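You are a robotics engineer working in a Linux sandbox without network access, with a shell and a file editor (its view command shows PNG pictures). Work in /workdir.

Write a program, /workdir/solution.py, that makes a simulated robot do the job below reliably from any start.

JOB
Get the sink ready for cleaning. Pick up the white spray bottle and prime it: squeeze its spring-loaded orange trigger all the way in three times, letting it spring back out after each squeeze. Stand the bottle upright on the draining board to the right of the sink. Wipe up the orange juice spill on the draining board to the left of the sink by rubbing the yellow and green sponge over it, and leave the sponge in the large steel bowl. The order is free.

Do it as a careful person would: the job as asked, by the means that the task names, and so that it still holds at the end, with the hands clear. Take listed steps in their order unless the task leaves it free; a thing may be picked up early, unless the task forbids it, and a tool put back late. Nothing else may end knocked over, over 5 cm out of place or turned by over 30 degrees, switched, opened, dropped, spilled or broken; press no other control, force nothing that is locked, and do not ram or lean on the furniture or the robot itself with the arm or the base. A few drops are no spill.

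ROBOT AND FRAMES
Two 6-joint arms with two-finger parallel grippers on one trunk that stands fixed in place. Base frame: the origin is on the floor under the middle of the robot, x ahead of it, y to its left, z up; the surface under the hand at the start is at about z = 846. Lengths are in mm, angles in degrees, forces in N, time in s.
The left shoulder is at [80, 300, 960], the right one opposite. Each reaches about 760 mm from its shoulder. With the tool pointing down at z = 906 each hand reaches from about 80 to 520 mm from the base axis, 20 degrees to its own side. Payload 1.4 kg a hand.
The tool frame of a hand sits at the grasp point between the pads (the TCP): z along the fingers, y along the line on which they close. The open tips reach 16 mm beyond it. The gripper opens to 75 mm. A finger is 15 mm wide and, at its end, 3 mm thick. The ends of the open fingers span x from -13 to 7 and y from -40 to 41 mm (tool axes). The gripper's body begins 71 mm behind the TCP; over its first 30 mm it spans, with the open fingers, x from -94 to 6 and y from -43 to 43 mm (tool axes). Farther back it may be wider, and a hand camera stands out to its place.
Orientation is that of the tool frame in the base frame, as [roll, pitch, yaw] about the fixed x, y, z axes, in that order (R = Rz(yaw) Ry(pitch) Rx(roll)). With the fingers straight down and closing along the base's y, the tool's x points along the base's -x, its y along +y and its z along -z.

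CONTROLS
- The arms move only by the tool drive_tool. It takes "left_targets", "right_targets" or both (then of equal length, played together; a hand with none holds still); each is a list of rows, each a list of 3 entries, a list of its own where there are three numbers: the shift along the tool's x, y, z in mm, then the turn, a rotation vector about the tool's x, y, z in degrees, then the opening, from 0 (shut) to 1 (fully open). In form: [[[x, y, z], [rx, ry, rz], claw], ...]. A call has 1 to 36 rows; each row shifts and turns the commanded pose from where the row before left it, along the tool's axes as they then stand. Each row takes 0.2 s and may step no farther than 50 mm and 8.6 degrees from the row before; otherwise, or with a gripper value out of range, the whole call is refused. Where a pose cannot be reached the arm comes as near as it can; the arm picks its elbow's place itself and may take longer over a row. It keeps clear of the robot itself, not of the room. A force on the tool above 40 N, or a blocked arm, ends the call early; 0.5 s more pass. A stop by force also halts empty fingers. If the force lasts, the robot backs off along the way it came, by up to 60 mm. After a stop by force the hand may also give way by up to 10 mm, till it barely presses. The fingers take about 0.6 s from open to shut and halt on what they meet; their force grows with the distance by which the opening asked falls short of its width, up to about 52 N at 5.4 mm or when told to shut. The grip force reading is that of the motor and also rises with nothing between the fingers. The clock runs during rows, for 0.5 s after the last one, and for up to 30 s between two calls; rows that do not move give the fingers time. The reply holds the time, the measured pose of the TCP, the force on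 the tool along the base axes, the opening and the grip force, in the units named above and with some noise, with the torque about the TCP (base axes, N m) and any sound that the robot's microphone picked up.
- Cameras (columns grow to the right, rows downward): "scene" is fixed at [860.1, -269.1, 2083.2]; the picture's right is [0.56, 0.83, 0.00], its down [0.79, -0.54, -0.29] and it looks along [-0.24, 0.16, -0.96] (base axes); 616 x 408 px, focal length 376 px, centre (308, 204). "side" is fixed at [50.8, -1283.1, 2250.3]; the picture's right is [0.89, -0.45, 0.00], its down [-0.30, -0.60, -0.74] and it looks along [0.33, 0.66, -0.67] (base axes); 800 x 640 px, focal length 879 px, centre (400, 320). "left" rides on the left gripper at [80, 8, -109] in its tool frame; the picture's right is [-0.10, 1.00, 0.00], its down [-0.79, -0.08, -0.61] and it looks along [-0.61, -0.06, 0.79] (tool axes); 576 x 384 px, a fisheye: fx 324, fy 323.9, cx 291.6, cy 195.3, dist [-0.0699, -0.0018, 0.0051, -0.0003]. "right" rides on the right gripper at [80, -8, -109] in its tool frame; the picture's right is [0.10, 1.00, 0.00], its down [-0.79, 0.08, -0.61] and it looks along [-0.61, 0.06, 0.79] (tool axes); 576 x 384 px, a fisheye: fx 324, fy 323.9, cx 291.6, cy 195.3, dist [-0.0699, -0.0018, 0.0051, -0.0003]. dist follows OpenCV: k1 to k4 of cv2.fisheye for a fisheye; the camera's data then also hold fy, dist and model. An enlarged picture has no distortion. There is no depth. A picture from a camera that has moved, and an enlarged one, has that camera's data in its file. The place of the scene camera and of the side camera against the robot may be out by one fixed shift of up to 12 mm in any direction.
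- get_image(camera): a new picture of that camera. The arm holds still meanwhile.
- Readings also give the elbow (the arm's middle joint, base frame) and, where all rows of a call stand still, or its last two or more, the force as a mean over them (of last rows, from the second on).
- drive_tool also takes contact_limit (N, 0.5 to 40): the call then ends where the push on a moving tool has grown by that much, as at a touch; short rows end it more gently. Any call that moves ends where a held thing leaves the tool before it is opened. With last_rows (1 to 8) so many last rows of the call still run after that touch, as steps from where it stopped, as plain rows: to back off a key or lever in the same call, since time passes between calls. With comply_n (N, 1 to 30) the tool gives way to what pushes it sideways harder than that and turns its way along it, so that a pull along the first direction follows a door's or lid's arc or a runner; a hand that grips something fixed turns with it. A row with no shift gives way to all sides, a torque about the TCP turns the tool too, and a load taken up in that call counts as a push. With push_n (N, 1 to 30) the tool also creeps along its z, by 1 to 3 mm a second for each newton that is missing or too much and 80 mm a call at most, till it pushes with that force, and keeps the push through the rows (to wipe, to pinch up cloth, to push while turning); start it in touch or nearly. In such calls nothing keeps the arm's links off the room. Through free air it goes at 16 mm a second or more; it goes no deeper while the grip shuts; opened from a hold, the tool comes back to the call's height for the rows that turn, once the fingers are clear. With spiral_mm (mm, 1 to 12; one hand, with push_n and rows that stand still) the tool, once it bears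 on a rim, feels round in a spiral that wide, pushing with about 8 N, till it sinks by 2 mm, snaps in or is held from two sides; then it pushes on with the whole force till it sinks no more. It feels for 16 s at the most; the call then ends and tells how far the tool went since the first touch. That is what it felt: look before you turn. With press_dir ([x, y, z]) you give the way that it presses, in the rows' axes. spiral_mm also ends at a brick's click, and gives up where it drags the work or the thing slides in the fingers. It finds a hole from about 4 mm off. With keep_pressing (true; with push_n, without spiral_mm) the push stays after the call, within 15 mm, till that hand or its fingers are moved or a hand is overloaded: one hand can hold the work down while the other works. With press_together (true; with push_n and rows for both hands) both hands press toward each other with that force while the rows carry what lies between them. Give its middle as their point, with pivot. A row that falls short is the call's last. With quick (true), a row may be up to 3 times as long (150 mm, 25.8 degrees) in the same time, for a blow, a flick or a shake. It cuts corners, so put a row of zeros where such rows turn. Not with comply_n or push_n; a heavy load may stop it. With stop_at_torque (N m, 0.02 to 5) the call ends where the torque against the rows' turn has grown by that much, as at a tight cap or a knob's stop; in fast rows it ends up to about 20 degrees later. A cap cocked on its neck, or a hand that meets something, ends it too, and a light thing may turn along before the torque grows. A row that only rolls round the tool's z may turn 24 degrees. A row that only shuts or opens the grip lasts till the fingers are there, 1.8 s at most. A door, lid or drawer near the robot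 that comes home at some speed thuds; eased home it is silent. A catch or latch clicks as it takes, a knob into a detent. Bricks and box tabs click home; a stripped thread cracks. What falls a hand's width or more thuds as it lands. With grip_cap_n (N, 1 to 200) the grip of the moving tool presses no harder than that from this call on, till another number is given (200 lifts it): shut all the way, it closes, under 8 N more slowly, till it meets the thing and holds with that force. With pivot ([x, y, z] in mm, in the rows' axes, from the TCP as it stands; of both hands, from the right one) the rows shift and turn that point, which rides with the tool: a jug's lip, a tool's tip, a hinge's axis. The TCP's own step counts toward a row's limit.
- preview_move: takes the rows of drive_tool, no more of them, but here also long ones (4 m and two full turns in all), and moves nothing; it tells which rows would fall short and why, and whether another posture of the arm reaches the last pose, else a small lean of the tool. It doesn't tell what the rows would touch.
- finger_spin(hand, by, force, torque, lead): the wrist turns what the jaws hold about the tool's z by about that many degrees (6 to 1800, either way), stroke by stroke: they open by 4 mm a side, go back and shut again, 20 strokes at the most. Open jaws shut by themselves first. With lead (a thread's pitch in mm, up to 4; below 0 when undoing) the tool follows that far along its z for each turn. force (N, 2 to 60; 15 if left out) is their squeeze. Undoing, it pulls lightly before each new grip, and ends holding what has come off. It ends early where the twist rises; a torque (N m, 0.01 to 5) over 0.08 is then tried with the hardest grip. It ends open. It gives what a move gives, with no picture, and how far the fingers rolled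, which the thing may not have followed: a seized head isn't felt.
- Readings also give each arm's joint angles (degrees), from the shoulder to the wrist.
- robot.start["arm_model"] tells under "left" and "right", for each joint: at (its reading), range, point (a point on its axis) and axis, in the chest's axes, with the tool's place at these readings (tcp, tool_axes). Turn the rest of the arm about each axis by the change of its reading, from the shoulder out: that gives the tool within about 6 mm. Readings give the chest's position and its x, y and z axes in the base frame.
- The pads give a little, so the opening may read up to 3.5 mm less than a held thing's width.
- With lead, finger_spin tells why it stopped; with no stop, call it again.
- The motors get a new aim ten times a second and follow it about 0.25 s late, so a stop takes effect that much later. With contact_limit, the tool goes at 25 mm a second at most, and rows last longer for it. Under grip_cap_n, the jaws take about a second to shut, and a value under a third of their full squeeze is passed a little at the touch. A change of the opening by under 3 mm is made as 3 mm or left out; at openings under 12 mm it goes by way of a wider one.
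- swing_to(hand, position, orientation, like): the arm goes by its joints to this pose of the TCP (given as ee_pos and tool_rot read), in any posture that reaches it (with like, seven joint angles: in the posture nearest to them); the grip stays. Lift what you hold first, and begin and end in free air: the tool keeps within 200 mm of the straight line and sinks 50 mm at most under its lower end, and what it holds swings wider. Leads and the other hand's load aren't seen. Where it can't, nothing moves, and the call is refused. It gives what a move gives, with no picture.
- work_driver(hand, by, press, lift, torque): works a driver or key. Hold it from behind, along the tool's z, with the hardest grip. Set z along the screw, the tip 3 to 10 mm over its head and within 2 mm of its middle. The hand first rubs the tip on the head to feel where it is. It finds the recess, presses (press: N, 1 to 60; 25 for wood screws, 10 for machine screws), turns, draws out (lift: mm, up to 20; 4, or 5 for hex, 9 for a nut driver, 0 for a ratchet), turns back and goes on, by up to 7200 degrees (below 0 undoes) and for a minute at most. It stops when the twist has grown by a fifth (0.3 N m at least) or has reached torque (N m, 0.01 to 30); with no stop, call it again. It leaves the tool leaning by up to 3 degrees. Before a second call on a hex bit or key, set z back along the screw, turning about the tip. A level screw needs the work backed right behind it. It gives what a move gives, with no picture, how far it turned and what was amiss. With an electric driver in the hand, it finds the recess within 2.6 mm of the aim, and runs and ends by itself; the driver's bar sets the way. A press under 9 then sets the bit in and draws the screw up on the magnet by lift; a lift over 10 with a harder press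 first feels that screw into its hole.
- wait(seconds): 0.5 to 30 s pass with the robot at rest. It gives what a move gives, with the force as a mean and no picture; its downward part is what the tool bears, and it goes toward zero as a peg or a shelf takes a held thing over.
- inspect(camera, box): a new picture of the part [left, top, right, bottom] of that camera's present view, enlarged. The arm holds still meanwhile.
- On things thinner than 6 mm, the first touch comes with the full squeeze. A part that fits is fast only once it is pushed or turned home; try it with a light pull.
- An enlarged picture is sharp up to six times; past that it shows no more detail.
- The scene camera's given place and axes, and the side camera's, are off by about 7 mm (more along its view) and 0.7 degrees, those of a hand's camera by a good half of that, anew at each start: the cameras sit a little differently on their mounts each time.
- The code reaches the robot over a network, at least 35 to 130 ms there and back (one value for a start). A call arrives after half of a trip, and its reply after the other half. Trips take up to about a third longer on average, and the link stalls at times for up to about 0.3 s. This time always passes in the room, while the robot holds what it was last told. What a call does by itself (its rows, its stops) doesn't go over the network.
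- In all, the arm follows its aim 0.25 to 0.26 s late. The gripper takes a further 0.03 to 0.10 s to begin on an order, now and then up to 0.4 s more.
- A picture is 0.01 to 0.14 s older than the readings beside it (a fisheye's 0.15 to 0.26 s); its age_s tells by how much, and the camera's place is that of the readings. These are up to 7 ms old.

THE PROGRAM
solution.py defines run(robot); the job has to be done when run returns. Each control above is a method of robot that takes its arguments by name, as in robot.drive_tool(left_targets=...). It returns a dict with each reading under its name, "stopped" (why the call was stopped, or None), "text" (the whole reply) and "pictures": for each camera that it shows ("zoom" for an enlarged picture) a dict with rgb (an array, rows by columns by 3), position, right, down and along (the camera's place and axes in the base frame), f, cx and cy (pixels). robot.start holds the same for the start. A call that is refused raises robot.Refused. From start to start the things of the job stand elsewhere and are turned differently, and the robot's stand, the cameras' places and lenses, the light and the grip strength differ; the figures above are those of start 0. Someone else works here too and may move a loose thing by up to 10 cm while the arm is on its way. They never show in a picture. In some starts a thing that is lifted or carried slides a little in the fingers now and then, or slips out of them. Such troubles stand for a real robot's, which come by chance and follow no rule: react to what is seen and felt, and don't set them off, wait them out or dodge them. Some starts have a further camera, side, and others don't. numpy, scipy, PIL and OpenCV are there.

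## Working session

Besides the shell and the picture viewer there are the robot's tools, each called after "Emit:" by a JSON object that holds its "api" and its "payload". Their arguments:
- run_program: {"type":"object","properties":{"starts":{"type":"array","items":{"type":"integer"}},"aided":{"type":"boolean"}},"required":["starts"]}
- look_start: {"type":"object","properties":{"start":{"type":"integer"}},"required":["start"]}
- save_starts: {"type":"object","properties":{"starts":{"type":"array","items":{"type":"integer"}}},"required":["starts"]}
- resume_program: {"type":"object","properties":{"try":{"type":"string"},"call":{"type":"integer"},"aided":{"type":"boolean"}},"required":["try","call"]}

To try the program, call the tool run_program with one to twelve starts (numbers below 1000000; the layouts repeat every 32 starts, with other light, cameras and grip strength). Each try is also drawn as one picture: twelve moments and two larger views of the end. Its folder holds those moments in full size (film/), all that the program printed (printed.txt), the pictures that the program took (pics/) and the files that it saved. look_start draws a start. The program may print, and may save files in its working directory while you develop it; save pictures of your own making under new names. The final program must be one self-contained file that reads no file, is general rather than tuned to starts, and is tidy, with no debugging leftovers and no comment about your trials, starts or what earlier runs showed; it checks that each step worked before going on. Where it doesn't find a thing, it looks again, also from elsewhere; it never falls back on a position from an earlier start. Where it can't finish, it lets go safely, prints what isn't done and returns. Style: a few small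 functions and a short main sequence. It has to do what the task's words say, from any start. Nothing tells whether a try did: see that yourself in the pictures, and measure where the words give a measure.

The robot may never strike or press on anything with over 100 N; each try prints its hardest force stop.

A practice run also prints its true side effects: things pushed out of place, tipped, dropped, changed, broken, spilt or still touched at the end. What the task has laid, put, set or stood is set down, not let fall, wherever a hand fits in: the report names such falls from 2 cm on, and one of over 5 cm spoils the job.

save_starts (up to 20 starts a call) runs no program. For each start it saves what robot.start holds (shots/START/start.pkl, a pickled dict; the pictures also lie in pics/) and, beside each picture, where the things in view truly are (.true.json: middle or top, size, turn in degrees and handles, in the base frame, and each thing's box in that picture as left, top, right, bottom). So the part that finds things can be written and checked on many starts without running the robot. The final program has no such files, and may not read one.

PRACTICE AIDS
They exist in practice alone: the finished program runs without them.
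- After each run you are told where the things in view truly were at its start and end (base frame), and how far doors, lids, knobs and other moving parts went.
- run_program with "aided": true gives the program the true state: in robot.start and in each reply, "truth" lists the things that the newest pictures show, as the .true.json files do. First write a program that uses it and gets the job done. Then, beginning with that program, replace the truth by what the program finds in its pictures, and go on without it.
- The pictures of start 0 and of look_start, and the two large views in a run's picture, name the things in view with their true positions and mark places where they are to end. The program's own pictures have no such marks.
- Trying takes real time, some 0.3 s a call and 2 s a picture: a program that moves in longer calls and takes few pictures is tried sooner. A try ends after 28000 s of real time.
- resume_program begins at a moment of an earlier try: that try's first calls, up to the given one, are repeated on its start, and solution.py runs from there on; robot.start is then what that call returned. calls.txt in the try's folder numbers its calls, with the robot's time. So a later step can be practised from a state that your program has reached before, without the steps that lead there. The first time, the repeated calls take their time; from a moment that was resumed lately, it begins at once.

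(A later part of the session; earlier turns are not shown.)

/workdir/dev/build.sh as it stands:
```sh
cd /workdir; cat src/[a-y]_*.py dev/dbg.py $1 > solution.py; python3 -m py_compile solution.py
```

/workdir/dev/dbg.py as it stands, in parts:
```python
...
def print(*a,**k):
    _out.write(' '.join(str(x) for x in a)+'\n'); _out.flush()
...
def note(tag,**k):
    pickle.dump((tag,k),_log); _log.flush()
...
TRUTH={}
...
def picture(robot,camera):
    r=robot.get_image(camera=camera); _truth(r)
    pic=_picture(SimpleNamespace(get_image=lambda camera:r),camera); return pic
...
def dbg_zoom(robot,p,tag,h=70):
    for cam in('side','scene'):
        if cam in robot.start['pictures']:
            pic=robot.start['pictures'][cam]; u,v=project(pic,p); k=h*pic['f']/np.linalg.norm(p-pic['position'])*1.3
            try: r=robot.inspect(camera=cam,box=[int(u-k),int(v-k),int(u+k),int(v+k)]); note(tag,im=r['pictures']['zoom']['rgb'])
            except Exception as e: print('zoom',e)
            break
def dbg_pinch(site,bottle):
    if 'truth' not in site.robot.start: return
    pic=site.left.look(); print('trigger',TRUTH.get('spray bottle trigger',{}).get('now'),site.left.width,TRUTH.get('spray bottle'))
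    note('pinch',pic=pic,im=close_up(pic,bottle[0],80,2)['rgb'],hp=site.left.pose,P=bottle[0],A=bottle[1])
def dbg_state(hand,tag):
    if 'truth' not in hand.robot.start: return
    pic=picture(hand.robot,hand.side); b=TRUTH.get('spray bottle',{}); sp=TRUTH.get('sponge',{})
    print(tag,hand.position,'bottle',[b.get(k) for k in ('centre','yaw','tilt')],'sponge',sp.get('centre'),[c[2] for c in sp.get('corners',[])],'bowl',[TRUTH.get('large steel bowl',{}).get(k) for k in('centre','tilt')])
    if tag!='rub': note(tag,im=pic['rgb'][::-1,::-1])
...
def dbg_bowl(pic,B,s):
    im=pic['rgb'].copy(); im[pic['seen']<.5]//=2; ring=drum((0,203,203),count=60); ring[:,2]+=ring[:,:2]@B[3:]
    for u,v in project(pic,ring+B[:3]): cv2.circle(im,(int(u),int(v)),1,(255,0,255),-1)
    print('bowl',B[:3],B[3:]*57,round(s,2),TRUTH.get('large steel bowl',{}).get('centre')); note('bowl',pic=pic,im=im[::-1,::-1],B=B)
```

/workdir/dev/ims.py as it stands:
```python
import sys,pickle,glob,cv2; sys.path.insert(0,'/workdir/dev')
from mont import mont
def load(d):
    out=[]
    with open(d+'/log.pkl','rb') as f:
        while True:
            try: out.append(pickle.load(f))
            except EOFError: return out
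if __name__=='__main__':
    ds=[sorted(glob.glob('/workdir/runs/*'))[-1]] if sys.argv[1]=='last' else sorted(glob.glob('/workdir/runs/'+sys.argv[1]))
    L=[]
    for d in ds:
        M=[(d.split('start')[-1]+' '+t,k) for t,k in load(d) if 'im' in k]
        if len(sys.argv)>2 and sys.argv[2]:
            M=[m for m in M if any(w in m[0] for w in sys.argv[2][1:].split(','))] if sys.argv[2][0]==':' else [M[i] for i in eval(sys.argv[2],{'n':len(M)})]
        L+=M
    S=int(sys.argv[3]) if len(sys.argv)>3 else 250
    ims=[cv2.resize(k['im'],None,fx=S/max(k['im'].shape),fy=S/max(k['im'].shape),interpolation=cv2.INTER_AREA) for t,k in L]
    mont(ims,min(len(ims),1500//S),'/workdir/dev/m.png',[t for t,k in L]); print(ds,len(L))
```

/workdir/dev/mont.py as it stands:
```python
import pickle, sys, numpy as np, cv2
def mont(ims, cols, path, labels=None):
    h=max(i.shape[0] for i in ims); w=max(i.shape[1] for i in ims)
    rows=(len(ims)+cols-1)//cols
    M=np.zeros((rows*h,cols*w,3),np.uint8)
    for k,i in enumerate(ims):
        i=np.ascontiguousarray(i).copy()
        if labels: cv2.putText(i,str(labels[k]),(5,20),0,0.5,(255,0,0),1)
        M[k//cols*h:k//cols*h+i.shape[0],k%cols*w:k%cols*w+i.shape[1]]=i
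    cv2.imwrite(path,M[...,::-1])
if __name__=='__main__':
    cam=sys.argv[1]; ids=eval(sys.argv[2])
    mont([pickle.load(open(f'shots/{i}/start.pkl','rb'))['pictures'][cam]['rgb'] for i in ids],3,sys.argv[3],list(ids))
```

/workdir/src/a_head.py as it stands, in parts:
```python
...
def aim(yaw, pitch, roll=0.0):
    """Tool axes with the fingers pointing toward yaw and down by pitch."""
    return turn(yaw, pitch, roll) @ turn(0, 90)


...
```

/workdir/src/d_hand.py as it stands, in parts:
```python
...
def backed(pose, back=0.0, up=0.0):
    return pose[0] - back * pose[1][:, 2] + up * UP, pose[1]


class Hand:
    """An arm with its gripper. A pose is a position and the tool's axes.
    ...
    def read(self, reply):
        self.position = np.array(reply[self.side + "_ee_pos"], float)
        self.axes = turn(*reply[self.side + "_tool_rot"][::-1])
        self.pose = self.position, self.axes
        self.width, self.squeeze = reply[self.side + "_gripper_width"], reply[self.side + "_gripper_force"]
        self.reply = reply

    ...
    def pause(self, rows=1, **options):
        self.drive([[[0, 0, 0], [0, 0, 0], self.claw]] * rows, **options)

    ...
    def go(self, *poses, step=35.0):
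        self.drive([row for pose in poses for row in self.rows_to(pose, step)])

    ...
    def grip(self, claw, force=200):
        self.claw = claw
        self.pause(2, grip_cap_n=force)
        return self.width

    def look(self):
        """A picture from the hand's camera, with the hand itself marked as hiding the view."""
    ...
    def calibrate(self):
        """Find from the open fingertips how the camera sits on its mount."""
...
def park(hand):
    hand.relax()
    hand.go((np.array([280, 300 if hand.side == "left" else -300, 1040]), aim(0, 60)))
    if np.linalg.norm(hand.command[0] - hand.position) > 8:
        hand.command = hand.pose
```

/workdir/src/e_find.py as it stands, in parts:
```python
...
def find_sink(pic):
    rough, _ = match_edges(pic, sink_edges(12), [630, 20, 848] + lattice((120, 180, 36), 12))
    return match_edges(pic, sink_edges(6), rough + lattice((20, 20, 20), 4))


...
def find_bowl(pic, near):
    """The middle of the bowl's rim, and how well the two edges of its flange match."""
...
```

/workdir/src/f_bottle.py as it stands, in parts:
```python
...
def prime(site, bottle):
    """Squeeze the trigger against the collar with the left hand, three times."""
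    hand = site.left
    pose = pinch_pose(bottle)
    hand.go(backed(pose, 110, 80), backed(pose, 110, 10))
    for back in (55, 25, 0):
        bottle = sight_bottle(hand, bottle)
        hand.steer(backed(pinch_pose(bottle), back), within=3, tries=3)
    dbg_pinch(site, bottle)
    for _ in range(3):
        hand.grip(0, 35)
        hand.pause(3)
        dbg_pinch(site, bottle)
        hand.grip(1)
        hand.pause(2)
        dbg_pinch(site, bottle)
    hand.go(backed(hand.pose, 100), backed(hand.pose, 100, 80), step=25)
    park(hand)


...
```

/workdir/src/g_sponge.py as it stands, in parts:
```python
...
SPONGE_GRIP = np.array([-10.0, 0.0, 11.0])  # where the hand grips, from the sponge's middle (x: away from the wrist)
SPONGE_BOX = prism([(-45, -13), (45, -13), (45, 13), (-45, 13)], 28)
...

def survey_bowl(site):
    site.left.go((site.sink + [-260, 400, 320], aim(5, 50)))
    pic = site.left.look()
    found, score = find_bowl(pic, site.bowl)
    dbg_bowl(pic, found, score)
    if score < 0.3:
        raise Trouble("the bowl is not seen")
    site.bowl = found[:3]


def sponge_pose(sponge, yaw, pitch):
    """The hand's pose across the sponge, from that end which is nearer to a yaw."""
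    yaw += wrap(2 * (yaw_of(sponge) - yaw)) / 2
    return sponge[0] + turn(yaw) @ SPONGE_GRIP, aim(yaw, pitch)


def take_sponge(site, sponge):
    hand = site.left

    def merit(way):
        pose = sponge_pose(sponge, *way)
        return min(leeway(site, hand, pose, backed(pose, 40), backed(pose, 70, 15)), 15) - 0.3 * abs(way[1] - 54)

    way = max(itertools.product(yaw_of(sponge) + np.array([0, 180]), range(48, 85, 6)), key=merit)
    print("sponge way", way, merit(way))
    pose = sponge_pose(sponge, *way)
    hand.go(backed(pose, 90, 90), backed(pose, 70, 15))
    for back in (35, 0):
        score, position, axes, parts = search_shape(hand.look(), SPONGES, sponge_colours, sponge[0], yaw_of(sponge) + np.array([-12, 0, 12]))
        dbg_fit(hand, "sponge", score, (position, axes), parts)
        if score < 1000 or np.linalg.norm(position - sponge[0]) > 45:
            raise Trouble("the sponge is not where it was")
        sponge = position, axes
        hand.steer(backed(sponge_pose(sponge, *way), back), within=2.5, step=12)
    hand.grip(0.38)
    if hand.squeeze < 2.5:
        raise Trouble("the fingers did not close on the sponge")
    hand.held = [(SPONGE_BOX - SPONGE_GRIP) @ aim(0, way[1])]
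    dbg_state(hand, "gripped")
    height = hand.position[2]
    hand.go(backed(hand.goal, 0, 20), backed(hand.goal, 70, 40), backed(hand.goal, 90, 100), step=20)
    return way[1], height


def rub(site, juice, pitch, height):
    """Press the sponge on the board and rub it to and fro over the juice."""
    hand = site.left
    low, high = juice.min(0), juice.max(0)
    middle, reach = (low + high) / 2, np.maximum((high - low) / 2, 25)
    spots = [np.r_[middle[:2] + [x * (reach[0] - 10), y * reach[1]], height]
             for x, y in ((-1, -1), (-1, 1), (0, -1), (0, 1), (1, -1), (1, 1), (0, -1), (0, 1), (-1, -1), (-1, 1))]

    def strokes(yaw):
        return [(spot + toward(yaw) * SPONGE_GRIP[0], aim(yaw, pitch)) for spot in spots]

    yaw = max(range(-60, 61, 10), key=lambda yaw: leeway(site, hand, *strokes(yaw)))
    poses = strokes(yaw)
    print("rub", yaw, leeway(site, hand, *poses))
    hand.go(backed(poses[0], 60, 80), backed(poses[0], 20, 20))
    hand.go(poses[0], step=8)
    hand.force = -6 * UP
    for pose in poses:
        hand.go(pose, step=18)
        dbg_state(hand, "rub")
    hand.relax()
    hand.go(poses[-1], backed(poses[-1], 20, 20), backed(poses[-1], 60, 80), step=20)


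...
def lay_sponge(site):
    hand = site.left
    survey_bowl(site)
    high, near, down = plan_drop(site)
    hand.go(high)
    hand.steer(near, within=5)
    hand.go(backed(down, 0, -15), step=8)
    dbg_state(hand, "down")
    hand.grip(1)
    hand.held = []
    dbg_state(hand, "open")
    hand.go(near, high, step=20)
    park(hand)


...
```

View /workdir/dev/m.png

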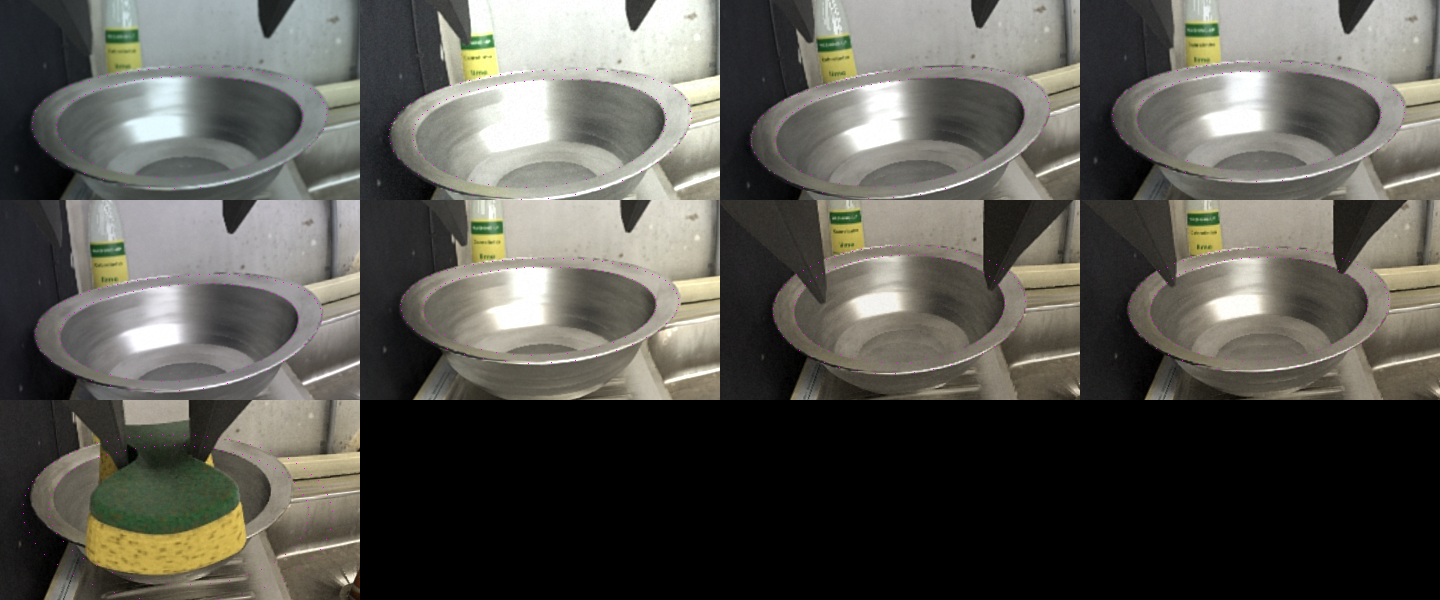

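```bash
cd /workdir; python3 - <<'E'
s=open('src/g_sponge.py').read()
a=s.index('def survey_bowl'); b=s.index('def sponge_pose')
s=s[:a]+'''def survey_bowl(site):
    """Place the bowl with the left hand's camera, looking past whatever the hand holds."""
    hand = site.left
    for place, yaw in (((-260, 400, 320), 3), ((-240, 330, 300), 14)):
        hand.go((site.sink + place, aim(yaw + 28 * len(hand.held), 48)))
        pic = hand.look()
        found, score = find_bowl(pic, site.bowl)
        dbg_bowl(pic, found, score)
        if score > 0.36:
            lean = Rotation.from_rotvec([-found[4], found[3], 0])
            site.bowl = hand.position + lean.apply(found[:3] - hand.position)
            print("levelled", site.bowl)
            return True
    return False


'''+s[b:]
s=s.replace("hand.held = [(SPONGE_BOX - SPONGE_GRIP) @ aim(0, way[1])]","hand.held = [(1.12 * SPONGE_BOX - SPONGE_GRIP) @ aim(0, way[1])]")
s=s.replace("""    for pose in poses:
        hand.go(pose, step=18)
        dbg_state(hand, "rub")
""","""    hand.go(*poses, step=18)
    dbg_state(hand, "rub")
""")
s=s.replace("""    hand.go(backed(down, 0, -15), step=8)
""","""    hand.go(backed(down, 0, -25), step=8)
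    hand.go(hand.pose)
""")
open('src/g_sponge.py','w').write(s)
s=open('src/f_bottle.py').read()
s=s.replace("""        hand.pause(3)
        dbg_pinch(site, bottle)
        hand.grip(1)
        hand.pause(2)
        dbg_pinch(site, bottle)
""","""        hand.pause(2)
        dbg_pinch(site, bottle)
        hand.grip(1)
        hand.pause(2)
""")
open('src/f_bottle.py','w').write(s)
E
cat > dev/e7.py <<'E'
def run(robot):
    site=SimpleNamespace(robot=robot,left=Hand(robot,'left'),right=Hand(robot,'right'))
    L,R=site.left,site.right
    L.go((L.position+[-60,0,25],L.axes)); park(L)
    R.go((R.position+[-20,0,60],R.axes)); park(R)
    pic=picture(robot,'scene'); site.sink,sc=find_sink(pic); print('sink',site.sink,sc,TRUTH.get('right draining board')); site.sink[2]=848
    note('scene',pic=pic,sink=site.sink)
    site.bowl=site.sink+[70,421,144]
    L.calibrate(); R.calibrate(); print('lens',L.lens_error,R.lens_error)
    for job in (bottle_job,sponge_job):
        try: job(site)
        except Trouble as e:
            print('TROUBLE',e); dbg_zoom(robot,site.sink,'trouble',300); return
E
sh dev/build.sh dev/e7.py; cat > dev/s.sh <<'E'
# summary of the last batch (or the given glob)
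cd /workdir; g=${1:-$(ls runs | tail -1 | cut -d_ -f1)}
for d in runs/$g*; do echo "== $d"; grep -E "${2:-TROUBLE|stopped|out of reach|^plan|^survey|^trigger|^sink|^lens|^bowl|^levelled|^juice|^drop|^rub [0-9-]|^down|^open|^stood|thud|way}" $d/dbg.txt | sed -E "s/np.float64//g; s/\{'name.*//; s/([0-9]\.[0-9]{2})[0-9]+/\1/g; s/^  (. t[0-9.]+).*\]  *(\{.*\})? *\[/  \1 [/" | cut -c1-${3:-200}; done
E
```

```text
(no output)
```

Emit:
{"api": "run_program", "payload": {"starts": [0,1,4,5,7,8], "aided": true}}

```text
start 0: the program ran to its end; ended at 98 s after 55 calls; force stops 0; side effects: sponge was laid on the spill, not wiped over it; spray bottle was let fall 2 cm into its place; picture: runs/014_start0/film.png
truly, at the start (base frame, mm): spray bottle middle [551.0, 31.0, 832.0], turned 82.0 degrees; spray bottle trigger middle [545.0, -6.0, 922.0], turned to -0.0 degrees (shut 0.0, open 20.0); right draining board top [655.0, -385.0, 846.0], turned -90.0 degrees; sponge middle [442.0, 448.0, 864.0]; large steel bowl middle [725.0, 421.0, 919.0], turned -90.0 degrees; black cupboard door middle [371.0, 281.0, 473.0], turned to 0.0 degrees (shut 0.0, open 92.0); white cupboard door middle [371.0, -261.0, 473.0], turned to 0.0 degrees (shut 0.0, open 110.0); stop cock middle [253.0, 602.0, 1160.0], turned to 90.0 degrees (shut 0.0, open 90.0)
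truly, at the end (base frame, mm): spray bottle middle [557.0, -48.0, 832.0], turned -167.0 degrees; spray bottle trigger middle [592.0, -40.0, 922.0], turned to -0.0 degrees (shut 0.0, open 20.0); right draining board top [655.0, -385.0, 846.0], turned -90.0 degrees; sponge middle [442.0, 448.0, 864.0]; large steel bowl middle [725.0, 421.0, 919.0], turned -90.0 degrees; stop cock middle [253.0, 602.0, 1160.0], turned to 90.0 degrees (shut 0.0, open 90.0); tap lever middle [915.0, -12.0, 1234.0], turned to 0.0 degrees (shut 0.0, open 90.0)
truly, parts that move: spray bottle trigger turns from 0 (shut) to 20 (open) degrees: -0 at the start, -0 to -0 on the way, -0 at the end; black cupboard door turns from 0 (shut) to 92 (open) degrees: 0 at the start, 0 to 0 on the way, 0 at the end; white cupboard door turns from 0 (shut) to 110 (open) degrees: 0 at the start, 0 to 0 on the way, 0 at the end; stop cock turns from 0 (shut) to 90 (open) degrees: 90 at the start, 90 to 90 on the way, 90 at the end; tap lever turns from 0 (shut) to 90 (open) degrees: 0 at the start, 0 to 0 on the way, 0 at the end

start 1: the program ran to its end; ended at 113 s after 64 calls; force stops 0; side effects: spray is still touched; sponge was laid on the spill, not wiped over it; picture: runs/014_start1/film.png
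truly, at the start (base frame, mm): spray bottle middle [457.0, 8.0, 832.0], turned 90.0 degrees; spray bottle trigger middle [457.0, -28.0, 922.0], turned to -0.0 degrees (shut 0.0, open 20.0); right draining board top [605.0, -435.0, 846.0], turned -90.0 degrees; sponge middle [376.0, 363.0, 862.0]; large steel bowl middle [675.0, 371.0, 919.0], turned -90.0 degrees; stop cock middle [203.0, 552.0, 1160.0], turned to 90.0 degrees (shut 0.0, open 90.0); black cupboard door middle [321.0, 231.0, 473.0], turned to 0.0 degrees (shut 0.0, open 92.0); white cupboard door middle [321.0, -311.0, 473.0], turned to 0.0 degrees (shut 0.0, open 110.0)
truly, at the end (base frame, mm): spray bottle middle [480.0, -163.0, 900.0], turned -145.0 degrees; spray bottle trigger middle [512.0, -144.0, 990.0], turned to -0.0 degrees (shut 0.0, open 20.0); right draining board top [605.0, -435.0, 846.0], turned -90.0 degrees; sponge middle [376.0, 363.0, 862.0]; large steel bowl middle [675.0, 371.0, 919.0], turned -90.0 degrees; tap lever middle [865.0, -62.0, 1234.0], turned to 0.0 degrees (shut 0.0, open 90.0)
truly, parts that move: spray bottle trigger turns from 0 (shut) to 20 (open) degrees: -0 at the start, -0 to -0 on the way, -0 at the end; stop cock turns from 0 (shut) to 90 (open) degrees: 90 at the start, 90 to 90 on the way, 90 at the end; black cupboard door turns from 0 (shut) to 92 (open) degrees: 0 at the start, 0 to 0 on the way, 0 at the end; white cupboard door turns from 0 (shut) to 110 (open) degrees: 0 at the start, 0 to 0 on the way, 0 at the end; tap lever turns from 0 (shut) to 90 (open) degrees: 0 at the start, 0 to 0 on the way, 0 at the end

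start 4: the program ran to its end; ended at 28 s after 17 calls; force stops 0; side effects: sponge was laid on the spill, not wiped over it; picture: runs/014_start4/film.png
truly, at the start (base frame, mm): spray bottle middle [692.0, 110.0, 832.0], turned -159.0 degrees; spray bottle trigger middle [726.0, 123.0, 922.0], turned to -0.0 degrees (shut 0.0, open 20.0); right draining board top [655.0, -335.0, 846.0], turned -90.0 degrees; sponge middle [435.0, 556.0, 863.0]; large steel bowl middle [710.0, 477.0, 919.0], turned 0.0 degrees; black cupboard door middle [371.0, 331.0, 473.0], turned to 0.0 degrees (shut 0.0, open 92.0); white cupboard door middle [371.0, -211.0, 473.0], turned to 0.0 degrees (shut 0.0, open 110.0)
truly, at the end (base frame, mm): spray bottle middle [692.0, 110.0, 832.0], turned -159.0 degrees; spray bottle trigger middle [726.0, 123.0, 922.0], turned to -0.0 degrees (shut 0.0, open 20.0); right draining board top [655.0, -335.0, 846.0], turned -90.0 degrees; sponge middle [435.0, 556.0, 863.0]; large steel bowl middle [710.0, 477.0, 919.0], turned 0.0 degrees; tap lever middle [915.0, 38.0, 1234.0], turned to 0.0 degrees (shut 0.0, open 90.0)
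truly, parts that move: spray bottle trigger turns from 0 (shut) to 20 (open) degrees: -0 at the start, -0 to -0 on the way, -0 at the end; black cupboard door turns from 0 (shut) to 92 (open) degrees: 0 at the start, 0 to 0 on the way, 0 at the end; white cupboard door turns from 0 (shut) to 110 (open) degrees: 0 at the start, 0 to 0 on the way, 0 at the end; stop cock turns from 0 (shut) to 90 (open) degrees: 90 at the start, 90 to 90 on the way, 90 at the end; tap lever turns from 0 (shut) to 90 (open) degrees: 0 at the start, 0 to 0 on the way, 0 at the end

start 5: the program ran to its end; ended at 21 s after 13 calls; force stops 0; side effects: sponge was laid on the spill, not wiped over it; picture: runs/014_start5/film.png
truly, at the start (base frame, mm): spray bottle middle [696.0, 38.0, 832.0], turned 55.0 degrees; spray bottle trigger middle [674.0, 8.0, 922.0], turned to -0.0 degrees (shut 0.0, open 20.0); right draining board top [655.0, -335.0, 846.0], turned -90.0 degrees; sponge middle [446.0, 470.0, 863.0]; large steel bowl middle [725.0, 471.0, 919.0], turned -90.0 degrees; black cupboard door middle [371.0, 331.0, 473.0], turned to 0.0 degrees (shut 0.0, open 92.0); white cupboard door middle [371.0, -211.0, 473.0], turned to 0.0 degrees (shut 0.0, open 110.0)
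truly, at the end (base frame, mm): spray bottle middle [696.0, 38.0, 832.0], turned 55.0 degrees; spray bottle trigger middle [674.0, 8.0, 922.0], turned to -0.0 degrees (shut 0.0, open 20.0); right draining board top [655.0, -335.0, 846.0], turned -90.0 degrees; sponge middle [446.0, 470.0, 863.0]; large steel bowl middle [725.0, 471.0, 919.0], turned -90.0 degrees; stop cock middle [253.0, 652.0, 1160.0], turned to 90.0 degrees (shut 0.0, open 90.0)
truly, parts that move: spray bottle trigger turns from 0 (shut) to 20 (open) degrees: -0 at the start, -0 to -0 on the way, -0 at the end; black cupboard door turns from 0 (shut) to 92 (open) degrees: 0 at the start, 0 to 0 on the way, 0 at the end; white cupboard door turns from 0 (shut) to 110 (open) degrees: 0 at the start, 0 to 0 on the way, 0 at the end; stop cock turns from 0 (shut) to 90 (open) degrees: 90 at the start, 90 to 90 on the way, 90 at the end

start 7: the program ran to its end; ended at 119 s after 68 calls; force stops 0; side effects: spray is still touched; sponge was laid on the spill, not wiped over it; picture: runs/014_start7/film.png
truly, at the start (base frame, mm): spray bottle middle [639.0, 94.0, 832.0], turned -21.0 degrees; spray bottle trigger middle [604.0, 107.0, 922.0], turned to -0.0 degrees (shut 0.0, open 20.0); right draining board top [605.0, -335.0, 846.0], turned -90.0 degrees; sponge middle [397.0, 567.0, 864.0]; large steel bowl middle [675.0, 471.0, 919.0], turned -90.0 degrees; black cupboard door middle [321.0, 331.0, 473.0], turned to 0.0 degrees (shut 0.0, open 92.0); white cupboard door middle [321.0, -211.0, 473.0], turned to 0.0 degrees (shut 0.0, open 110.0)
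truly, at the end (base frame, mm): spray bottle middle [476.0, -57.0, 891.0], turned -146.0 degrees; spray bottle trigger middle [513.0, -37.0, 980.0], turned to -0.0 degrees (shut 0.0, open 20.0); right draining board top [605.0, -335.0, 846.0], turned -90.0 degrees; sponge middle [397.0, 567.0, 864.0]; large steel bowl middle [675.0, 471.0, 919.0], turned -90.0 degrees
truly, parts that move: spray bottle trigger turns from 0 (shut) to 20 (open) degrees: -0 at the start, -0 to -0 on the way, -0 at the end; black cupboard door turns from 0 (shut) to 92 (open) degrees: 0 at the start, 0 to 0 on the way, 0 at the end; white cupboard door turns from 0 (shut) to 110 (open) degrees: 0 at the start, 0 to 0 on the way, 0 at the end; stop cock turns from 0 (shut) to 90 (open) degrees: 90 at the start, 90 to 90 on the way, 90 at the end; tap lever turns from 0 (shut) to 90 (open) degrees: 0 at the start, 0 to 0 on the way, 0 at the end

start 8: the program ran to its end; ended at 367 s after 188 calls; force stops 0; side effects: sponge was laid on the spill, not wiped over it; picture: runs/014_start8/film.png
truly, at the start (base frame, mm): spray bottle middle [620.0, 104.0, 832.0], turned 28.0 degrees; spray bottle trigger middle [587.0, 87.0, 922.0], turned to -0.0 degrees (shut 0.0, open 20.0); right draining board top [655.0, -285.0, 846.0], turned -90.0 degrees; sponge middle [467.0, 526.0, 863.0]; large steel bowl middle [725.0, 521.0, 919.0], turned -90.0 degrees; black cupboard door middle [371.0, 381.0, 473.0], turned to 0.0 degrees (shut 0.0, open 92.0); white cupboard door middle [371.0, -161.0, 473.0], turned to 0.0 degrees (shut 0.0, open 110.0)
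truly, at the end (base frame, mm): spray bottle middle [565.0, 73.0, 832.0], turned -144.0 degrees; spray bottle trigger middle [595.0, 94.0, 922.0], turned to -0.0 degrees (shut 0.0, open 20.0); right draining board top [655.0, -285.0, 846.0], turned -90.0 degrees; sponge middle [467.0, 526.0, 863.0]; large steel bowl middle [725.0, 521.0, 919.0], turned -90.0 degrees; stop cock middle [253.0, 702.0, 1160.0], turned to 90.0 degrees (shut 0.0, open 90.0)
truly, parts that move: spray bottle trigger turns from 0 (shut) to 20 (open) degrees: -0 at the start, -0 to -0 on the way, -0 at the end; black cupboard door turns from 0 (shut) to 92 (open) degrees: 0 at the start, 0 to 0 on the way, 0 at the end; white cupboard door turns from 0 (shut) to 110 (open) degrees: 0 at the start, 0 to 0 on the way, 0 at the end; stop cock turns from 0 (shut) to 90 (open) degrees: 90 at the start, 90 to 90 on the way, 90 at the end; tap lever turns from 0 (shut) to 90 (open) degrees: 0 at the start, 0 to 0 on the way, 0 at the end
```

```bash
cd /workdir; sh dev/s.sh 014 'TROUBLE|stopped|out of reach|^plan|^survey|^sight|^sink|^lens|^stood|^lifted|thud' 150 | sed 's/ sponge \[.*//; s/in tool.*truth/T/'
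```

```text
== runs/014_start0
sink [650.   8. 868.] 0.76 
lens [-1.3 -0.4 -0.9] [1.  2.4 0.7]
survey right score 2298 [564.7  46.1 911.3] yaw -96.0 T [551.0, 31.0, 832.0] 82.0 0
plan left (12, 22) 12.0
sight left score 616 [548.3  20.1 913.8] yaw -97.8 T [551.0, 31.0, 832.0] 82.0 0
sight left score 475 [548.5  26.3 915. ] yaw -83.1 T [551.0, 31.0, 832.0] 82.0 0
sight left score 520 [547.7  29.3 916.5] yaw -88.4 T [551.0, 31.0, 832.0] 82.0 0
stood [556.9 -53.1 956.7] bottle [[557.0, -50.0, 832.0], -170.0, 0]
survey right score 1552 [566.3 -41.2 916.8] yaw 12.9 T [556.0, -49.0, 832.0] -170.0 0
plan right (0, 35) 36.0
sight right score 469 [570.1 -43.9 918.8] yaw 11.4 T [556.0, -49.0, 832.0] -170.0 0
sight right score 529 [568.3 -47.  919.6] yaw 10.7 T [556.0, -49.0, 832.0] -170.0 0
sight right score 671 [568.2 -46.1 918.2] yaw 10.1 T [556.0, -49.0, 832.0] -170.0 0
  r t98.0 ['stopped in row 8 (right hand): the held thing left the tool; the commanded pose is now the measured one']
TROUBLE the right hand was stopped in row 8 (right hand): the held thing left the tool; the commanded pose is now the measured one
== runs/014_start1
sink [610. -48. 844.] 0.85 
lens [-6.   1.6 -4. ] [1.3 4.8 0.9]
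survey right score 2798 [466.5  25.8 912.9] yaw -86.9 T [457.0, 8.0, 832.0] 90.0 0
plan left (0, 22) 6.0
sight left score 385 [462.8 -12.4 913.3] yaw -89.5 T [457.0, 8.0, 832.0] 90.0 0
sight left score 385 [463.3 -21.5 915.8] yaw -90.9 T [457.0, 8.0, 832.0] 90.0 0
sight left score 525 [453.7 -41.3 915.3] yaw -61.1 T [457.0, 8.0, 832.0] 90.0 0
stood [ 513.8 -106.3  970.5] bottle [[499.0, -105.0, 837.0], -173.0, 9]
survey right score 948 [529.4 -91.5 920.3] yaw 9.5 T [521.0, -104.0, 832.0] -173.0 0
plan right (0, 45) 36.0
sight right score 352 [537.3 -95.2 920. ] yaw 8.0 T [521.0, -104.0, 832.0] -173.0 0
sight right score 356 [537.4 -96.3 917.6] yaw 7.6 T [521.0, -104.0, 832.0] -173.0 0
sight right score 425 [536.2 -95.8 917.3] yaw 8.5 T [521.0, -104.0, 832.0] -173.0 0
lifted [ 499.4 -153.3 1019. ] bottle [[480.0, -163.0, 900.0], -145.0, 2]
sight left score 787 [ 477.1 -167.6  995.6] yaw 32.8 T [480.0, -163.0, 900.0] -145.0 2
sight left score 64 [ 396.1 -179.6 1038. ] yaw 63.8 T [480.0, -163.0, 900.0] -145.0 2
TROUBLE the bottle is not where it was
== runs/014_start4
sink [662.  64. 816.] 0.68 
lens [ 1.3 -1.2  0.9] [ 3. -2.  2.]
survey right score 672 [737.4 151.8 929.1] yaw 19.7 T [692.0, 110.0, 832.0] -159.0 0
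plan left (-24, 22) 18.0
sight left score 1446 [698.3  99.9 917.3] yaw 23.9 T [692.0, 110.0, 832.0] -159.0 0
TROUBLE the bottle is not where it was
== runs/014_start5
sink [670.  48. 844.] 0.84 
lens [-2.  -4.  -1.3] [-1.   0.8 -0.7]
survey right score 2152 [707.8  56.4 917.3] yaw -122.0 T [696.0, 38.0, 832.0] 55.0 0
TROUBLE the bottle is out of reach
== runs/014_start7
sink [602.  60. 852.] 0.65 
lens [-3.   1.6 -2. ] [-2.   2.4 -1.3]
survey right score 1930 [666.  123.8 928.9] yaw 154.5 T [639.0, 94.0, 832.0] -21.0 0
plan left (180, 35) 90.0
sight left score 2228 [646.5  91.9 910.4] yaw 158.2 T [639.0, 94.0, 832.0] -21.0 0
sight left score 2004 [649.2  89.  913.6] yaw 158.5 T [639.0, 94.0, 832.0] -21.0 0
sight left score 2450 [646.1  88.9 915.6] yaw 158.5 T [639.0, 94.0, 832.0] -21.0 0
stood [506.5   5.  947.6] bottle [[497.0, 11.0, 833.0], -88.0, 3]
survey right score 1439 [502.3  19.1 926.8] yaw 93.3 T [490.0, 8.0, 832.0] -88.0 0
plan right (-12, 40) 36.0
sight right score 491 [503.8  19.7 918. ] yaw 93.2 T [490.0, 8.0, 832.0] -88.0 0
sight right score 580 [498.6  22.4 919.1] yaw 92.9 T [490.0, 8.0, 832.0] -88.0 0
sight right score 645 [496.6  28.3 918.2] yaw 92.5 T [490.0, 8.0, 832.0] -88.0 0
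lifted [ 490.1  -46.4 1017.3] bottle [[477.0, -57.0, 892.0], -146.0, 4]
sight left score 1208 [494.9 -67.  972.4] yaw 34.8 T [477.0, -57.0, 892.0] -146.0 4
sight left score 1043 [492.6 -71.5 977.3] yaw 34.8 T [476.0, -57.0, 892.0] -146.0 4
sight left score 77 [ 419.8  -86.3 1002.1] yaw 48.6 T [476.0, -57.0, 892.0] -146.0 4
TROUBLE the bottle is not where it was
== runs/014_start8
sink [658. 136. 836.] 0.90 
lens [-1.7  4.8 -1.1] [ 3.3 -0.8  2.2]
survey right score 1682 [639.  112.9 900.3] yaw -151.7 T [620.0, 104.0, 832.0] 28.0 0
plan left (180, 30) 96.0
sight left score 1724 [625.8 112.6 906.4] yaw -153.5 T [620.0, 104.0, 832.0] 28.0 0
sight left score 1896 [626.2 113.3 906.7] yaw -153.8 T [620.0, 104.0, 832.0] 28.0 0
sight left score 2443 [625.8 112.1 908.3] yaw -153.7 T [620.0, 104.0, 832.0] 28.0 0
stood [560.3  72.9 948.9] bottle [[560.0, 77.0, 834.0], -83.0, 3]
  l t60.4 ['left hand out of reach, approached as far as the arm can: row 7 (row 7: joint 4 at its end (1 is at the shoulder); short by 20.0 mm and 0.
survey right score 1621 [570.8  81.4 908.3] yaw 98.3 T [565.0, 83.0, 832.0] -83.0 0
plan right (-24, 22) 36.0
sight right score 948 [572.3  84.4 912.6] yaw 96.3 T [565.0, 83.0, 832.0] -83.0 0
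sight right score 961 [570.9  88.8 913.8] yaw 96.8 T [565.0, 83.0, 832.0] -83.0 0
sight right score 854 [572.5  95.8 914.3] yaw 99.7 T [565.0, 83.0, 832.0] -83.0 0
stood [562.2  76.8 951.4] bottle [[548.0, 69.0, 832.0], -143.0, 0]
survey right none
survey left score 1620 [532.7  64.3 904.1] yaw 33.6 T [548.0, 69.0, 832.0] -143.0 0
plan right (0, 35) 36.0
sight right score 578 [554.8  69.6 910.7] yaw 36.5 T [548.0, 69.0, 832.0] -143.0 0
sight right score 623 [557.   69.6 911.4] yaw 37.5 T [548.0, 69.0, 832.0] -143.0 0
sight right score 762 [554.9  68.4 914.3] yaw 37.6 T [548.0, 69.0, 832.0] -143.0 0
stood [561.3  70.2 942.2] bottle [[557.0, 71.0, 832.0], -144.0, 1]
survey right none
survey left score 1708 [545.1  64.7 902. ] yaw 32.6 T [559.0, 72.0, 832.0] -144.0 0
plan right (0, 35) 36.0
sight right score 542 [569.6  74.4 909. ] yaw 35.0 T [559.0, 72.0, 832.0] -144.0 0
sight right score 621 [568.1  72.1 911.6] yaw 36.2 T [559.0, 72.0, 832.0] -144.0 0
sight right score 781 [565.8  71.5 913.8] yaw 36.5 T [559.0, 72.0, 832.0] -144.0 0
stood [566.   72.9 947.8] bottle [[561.0, 73.0, 832.0], -144.0, 1]
survey right none
survey left score 1559 [548.1  67.4 902.6] yaw 32.5 T [562.0, 73.0, 832.0] -144.0 0
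plan right (0, 35) 36.0
sight right score 555 [574.2  76.4 908.4] yaw 35.9 T [562.0, 73.0, 832.0] -144.0 0
sight right score 618 [571.3  73.5 911.7] yaw 36.5 T [562.0, 73.0, 832.0] -144.0 0
sight right score 778 [569.3  72.7 914. ] yaw 37.1 T [562.0, 73.0, 832.0] -144.0 0
stood [566.2  75.3 942.2] bottle [[563.0, 75.0, 832.0], -144.0, 1]
survey right none
survey left score 1579 [551.5  69.  901.4] yaw 32.8 T [565.0, 76.0, 832.0] -144.0 0
plan right (0, 35) 36.0
sight right score 613 [571.5  76.8 911. ] yaw 36.1 T [565.0, 76.0, 832.0] -144.0 0
sight right score 652 [574.2  76.  912. ] yaw 36.6 T [565.0, 76.0, 832.0] -144.0 0
sight right score 757 [571.9  75.4 914.1] yaw 37.0 T [565.0, 76.0, 832.0] -144.0 0
stood [570.8  75.  949.2] bottle [[564.0, 73.0, 832.0], -144.0, 0]
TROUBLE the bottle could not be turned round
```

```bash
cd /workdir; python3 dev/ims.py '014_start[0147]' ':sight' 187; grep -A14 "^plan left" runs/014_start1/dbg.txt | cut -c1-190 | head -30; tail -5 runs/014_start0/dbg.txt | cut -c1-200
```

```text
['/workdir/runs/014_start0', '/workdir/runs/014_start1', '/workdir/runs/014_start4', '/workdir/runs/014_start7'] 24
plan left (0, 22) 6.0
  r t20.2 n6 p[ 283.8 -297.3 1041.2] e[ 0.7 59.4  0.2] lag[-3.8 -2.7 -1.2] [-0.7  0.6 -0.2] w75.0 g0.0 f[2.5 1.1 3.1]  
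  l t24.2 n17 p[463.5 102.9 984.7] e[-86.4  22.1   0.5] lag[-1.  -3.  -5.8] [-0.5 -0.1 -0.5] w75.0 g0.1 f[1.5 0.5 3. ]  
sight left score 385 [462.8 -12.4 913.3] yaw -89.5 in tool [ 21.8  -7.1 133.4] truth [457.0, 8.0, 832.0] 90.0 0
  l t28.0 n4 p[459.8  27.5 969.4] e[-89.3  21.6   0.3] lag[ 2.7 -2.8 -5.1] [-0.2  0.4 -0.3] w75.0 g0.1 f[-4.6  0.9 -0.5]  
  l t28.8 n1 p[462.7  25.3 964.3] e[-89.7  22.   -0.2] lag[ 2.  -2.8 -4.1] [ 0.1  0.3 -0.1] w75.0 g0.0 f[-8.   2.  -1.2]  
sight left score 385 [463.3 -21.5 915.8] yaw -90.9 in tool [28.2 -0.2 61.6] truth [457.0, 8.0, 832.0] 90.0 0
  l t32.3 n3 p[463.9 -22.2 950.7] e[-91.1  22.2  -0.2] lag[ 1.5 -1.5 -3. ] [ 0.1  0.1 -0.1] w75.0 g0.2 f[-5.2  2.6 -0.3]  
sight left score 525 [453.7 -41.3 915.3] yaw -61.1 in tool [25.7 -9.6 31.1] truth [457.0, 8.0, 832.0] 90.0 0
  l t36.7 n8 p[462.6 -40.6 952. ] e[-60.5  21.6   0.8] lag[-6.8 -2.9 -4.7] [-0.7  0.8 -0.9] w75.0 g0.0 f[ 3.8 -0.3 -0.3]  
  l t37.5 n1 p[455.9 -42.4 951.4] e[-60.9  21.9   0.6] lag[-7.2 -1.6 -4.7] [-0.8  0.8 -1.3] w75.0 g0.1 f[ 4.5 -0.4  0. ]  
  l t41.7 n2 p[455.1 -45.1 954.6] e[-61.1  21.1   1.1] lag[-6.4  1.1 -7.9] [-0.6  1.6 -1.8] w27.1 g15.0 f[ 4.1 -1.3  1.2] {'grip_cap_n': 12} 
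  l t42.7 n2 p[462.1 -40.2 955. ] e[-59.3  21.1   3.8] lag[-13.4  -3.8  -8.3] [-2.4  1.6 -4.5] w24.6 g57.2 f[ 2.7 -0.4 -0.3] {'grip_cap_n': 200} 
  l t47.5 n21 p[ 506.7 -106.5  994.5] e[ 5.4 23.3 -0.4] lag[11.3 -5.8 58.7] [ 0.2 -7.  -8. ] w23.7 g52.5 f[ -7.3  12.2 -10.6]  
moved [ 506.7 -106.5  994.5] bottle [[496.0, -106.0, 858.0], -174.0, 11] sponge [376.0, 363.0, 862.0] [876.0, 876.0, 862.0, 876.0] bowl [[675.0, 371.0, 919.0], 0]
  r t90.2 n1 p[568.1 -46.7 955.3] e[10.4 35.  -0.1] lag[ 3.2 -0.2 -2.2] [-0.6 -0.2  0. ] w75.0 g0.0 f[-7.8 -5.2 -1.1]  
  r t94.6 n2 p[570.1 -46.7 956. ] e[10.  34.8  0.1] lag[ 1.2 -0.2 -2.9] [-0.2  0.  -0.1] w24.0 g13.9 f[-1.5 -0.7  0.3] {'grip_cap_n': 12} 
  r t95.5 n2 p[570.  -46.6 956. ] e[10.  34.8 -0.3] lag[ 1.3 -0.3 -2.9] [-0.2  0.   0.2] w24.0 g50.9 f[-3.8 -2.6  0.1] {'grip_cap_n': 200} 
  r t98.0 n13 p[ 575.4  -58.2 1081.4] e[21.2 22.6  1.3] lag[0. 0. 0.] [0. 0. 0.] w0.0 g40.3 f[ 0.2  1.  -0.5]  ['stopped in row 8 (right hand): the held thing left the tool; the commanded pose is now 
TROUBLE the right hand was stopped in row 8 (right hand): the held thing left the tool; the commanded pose is now the measured one
```

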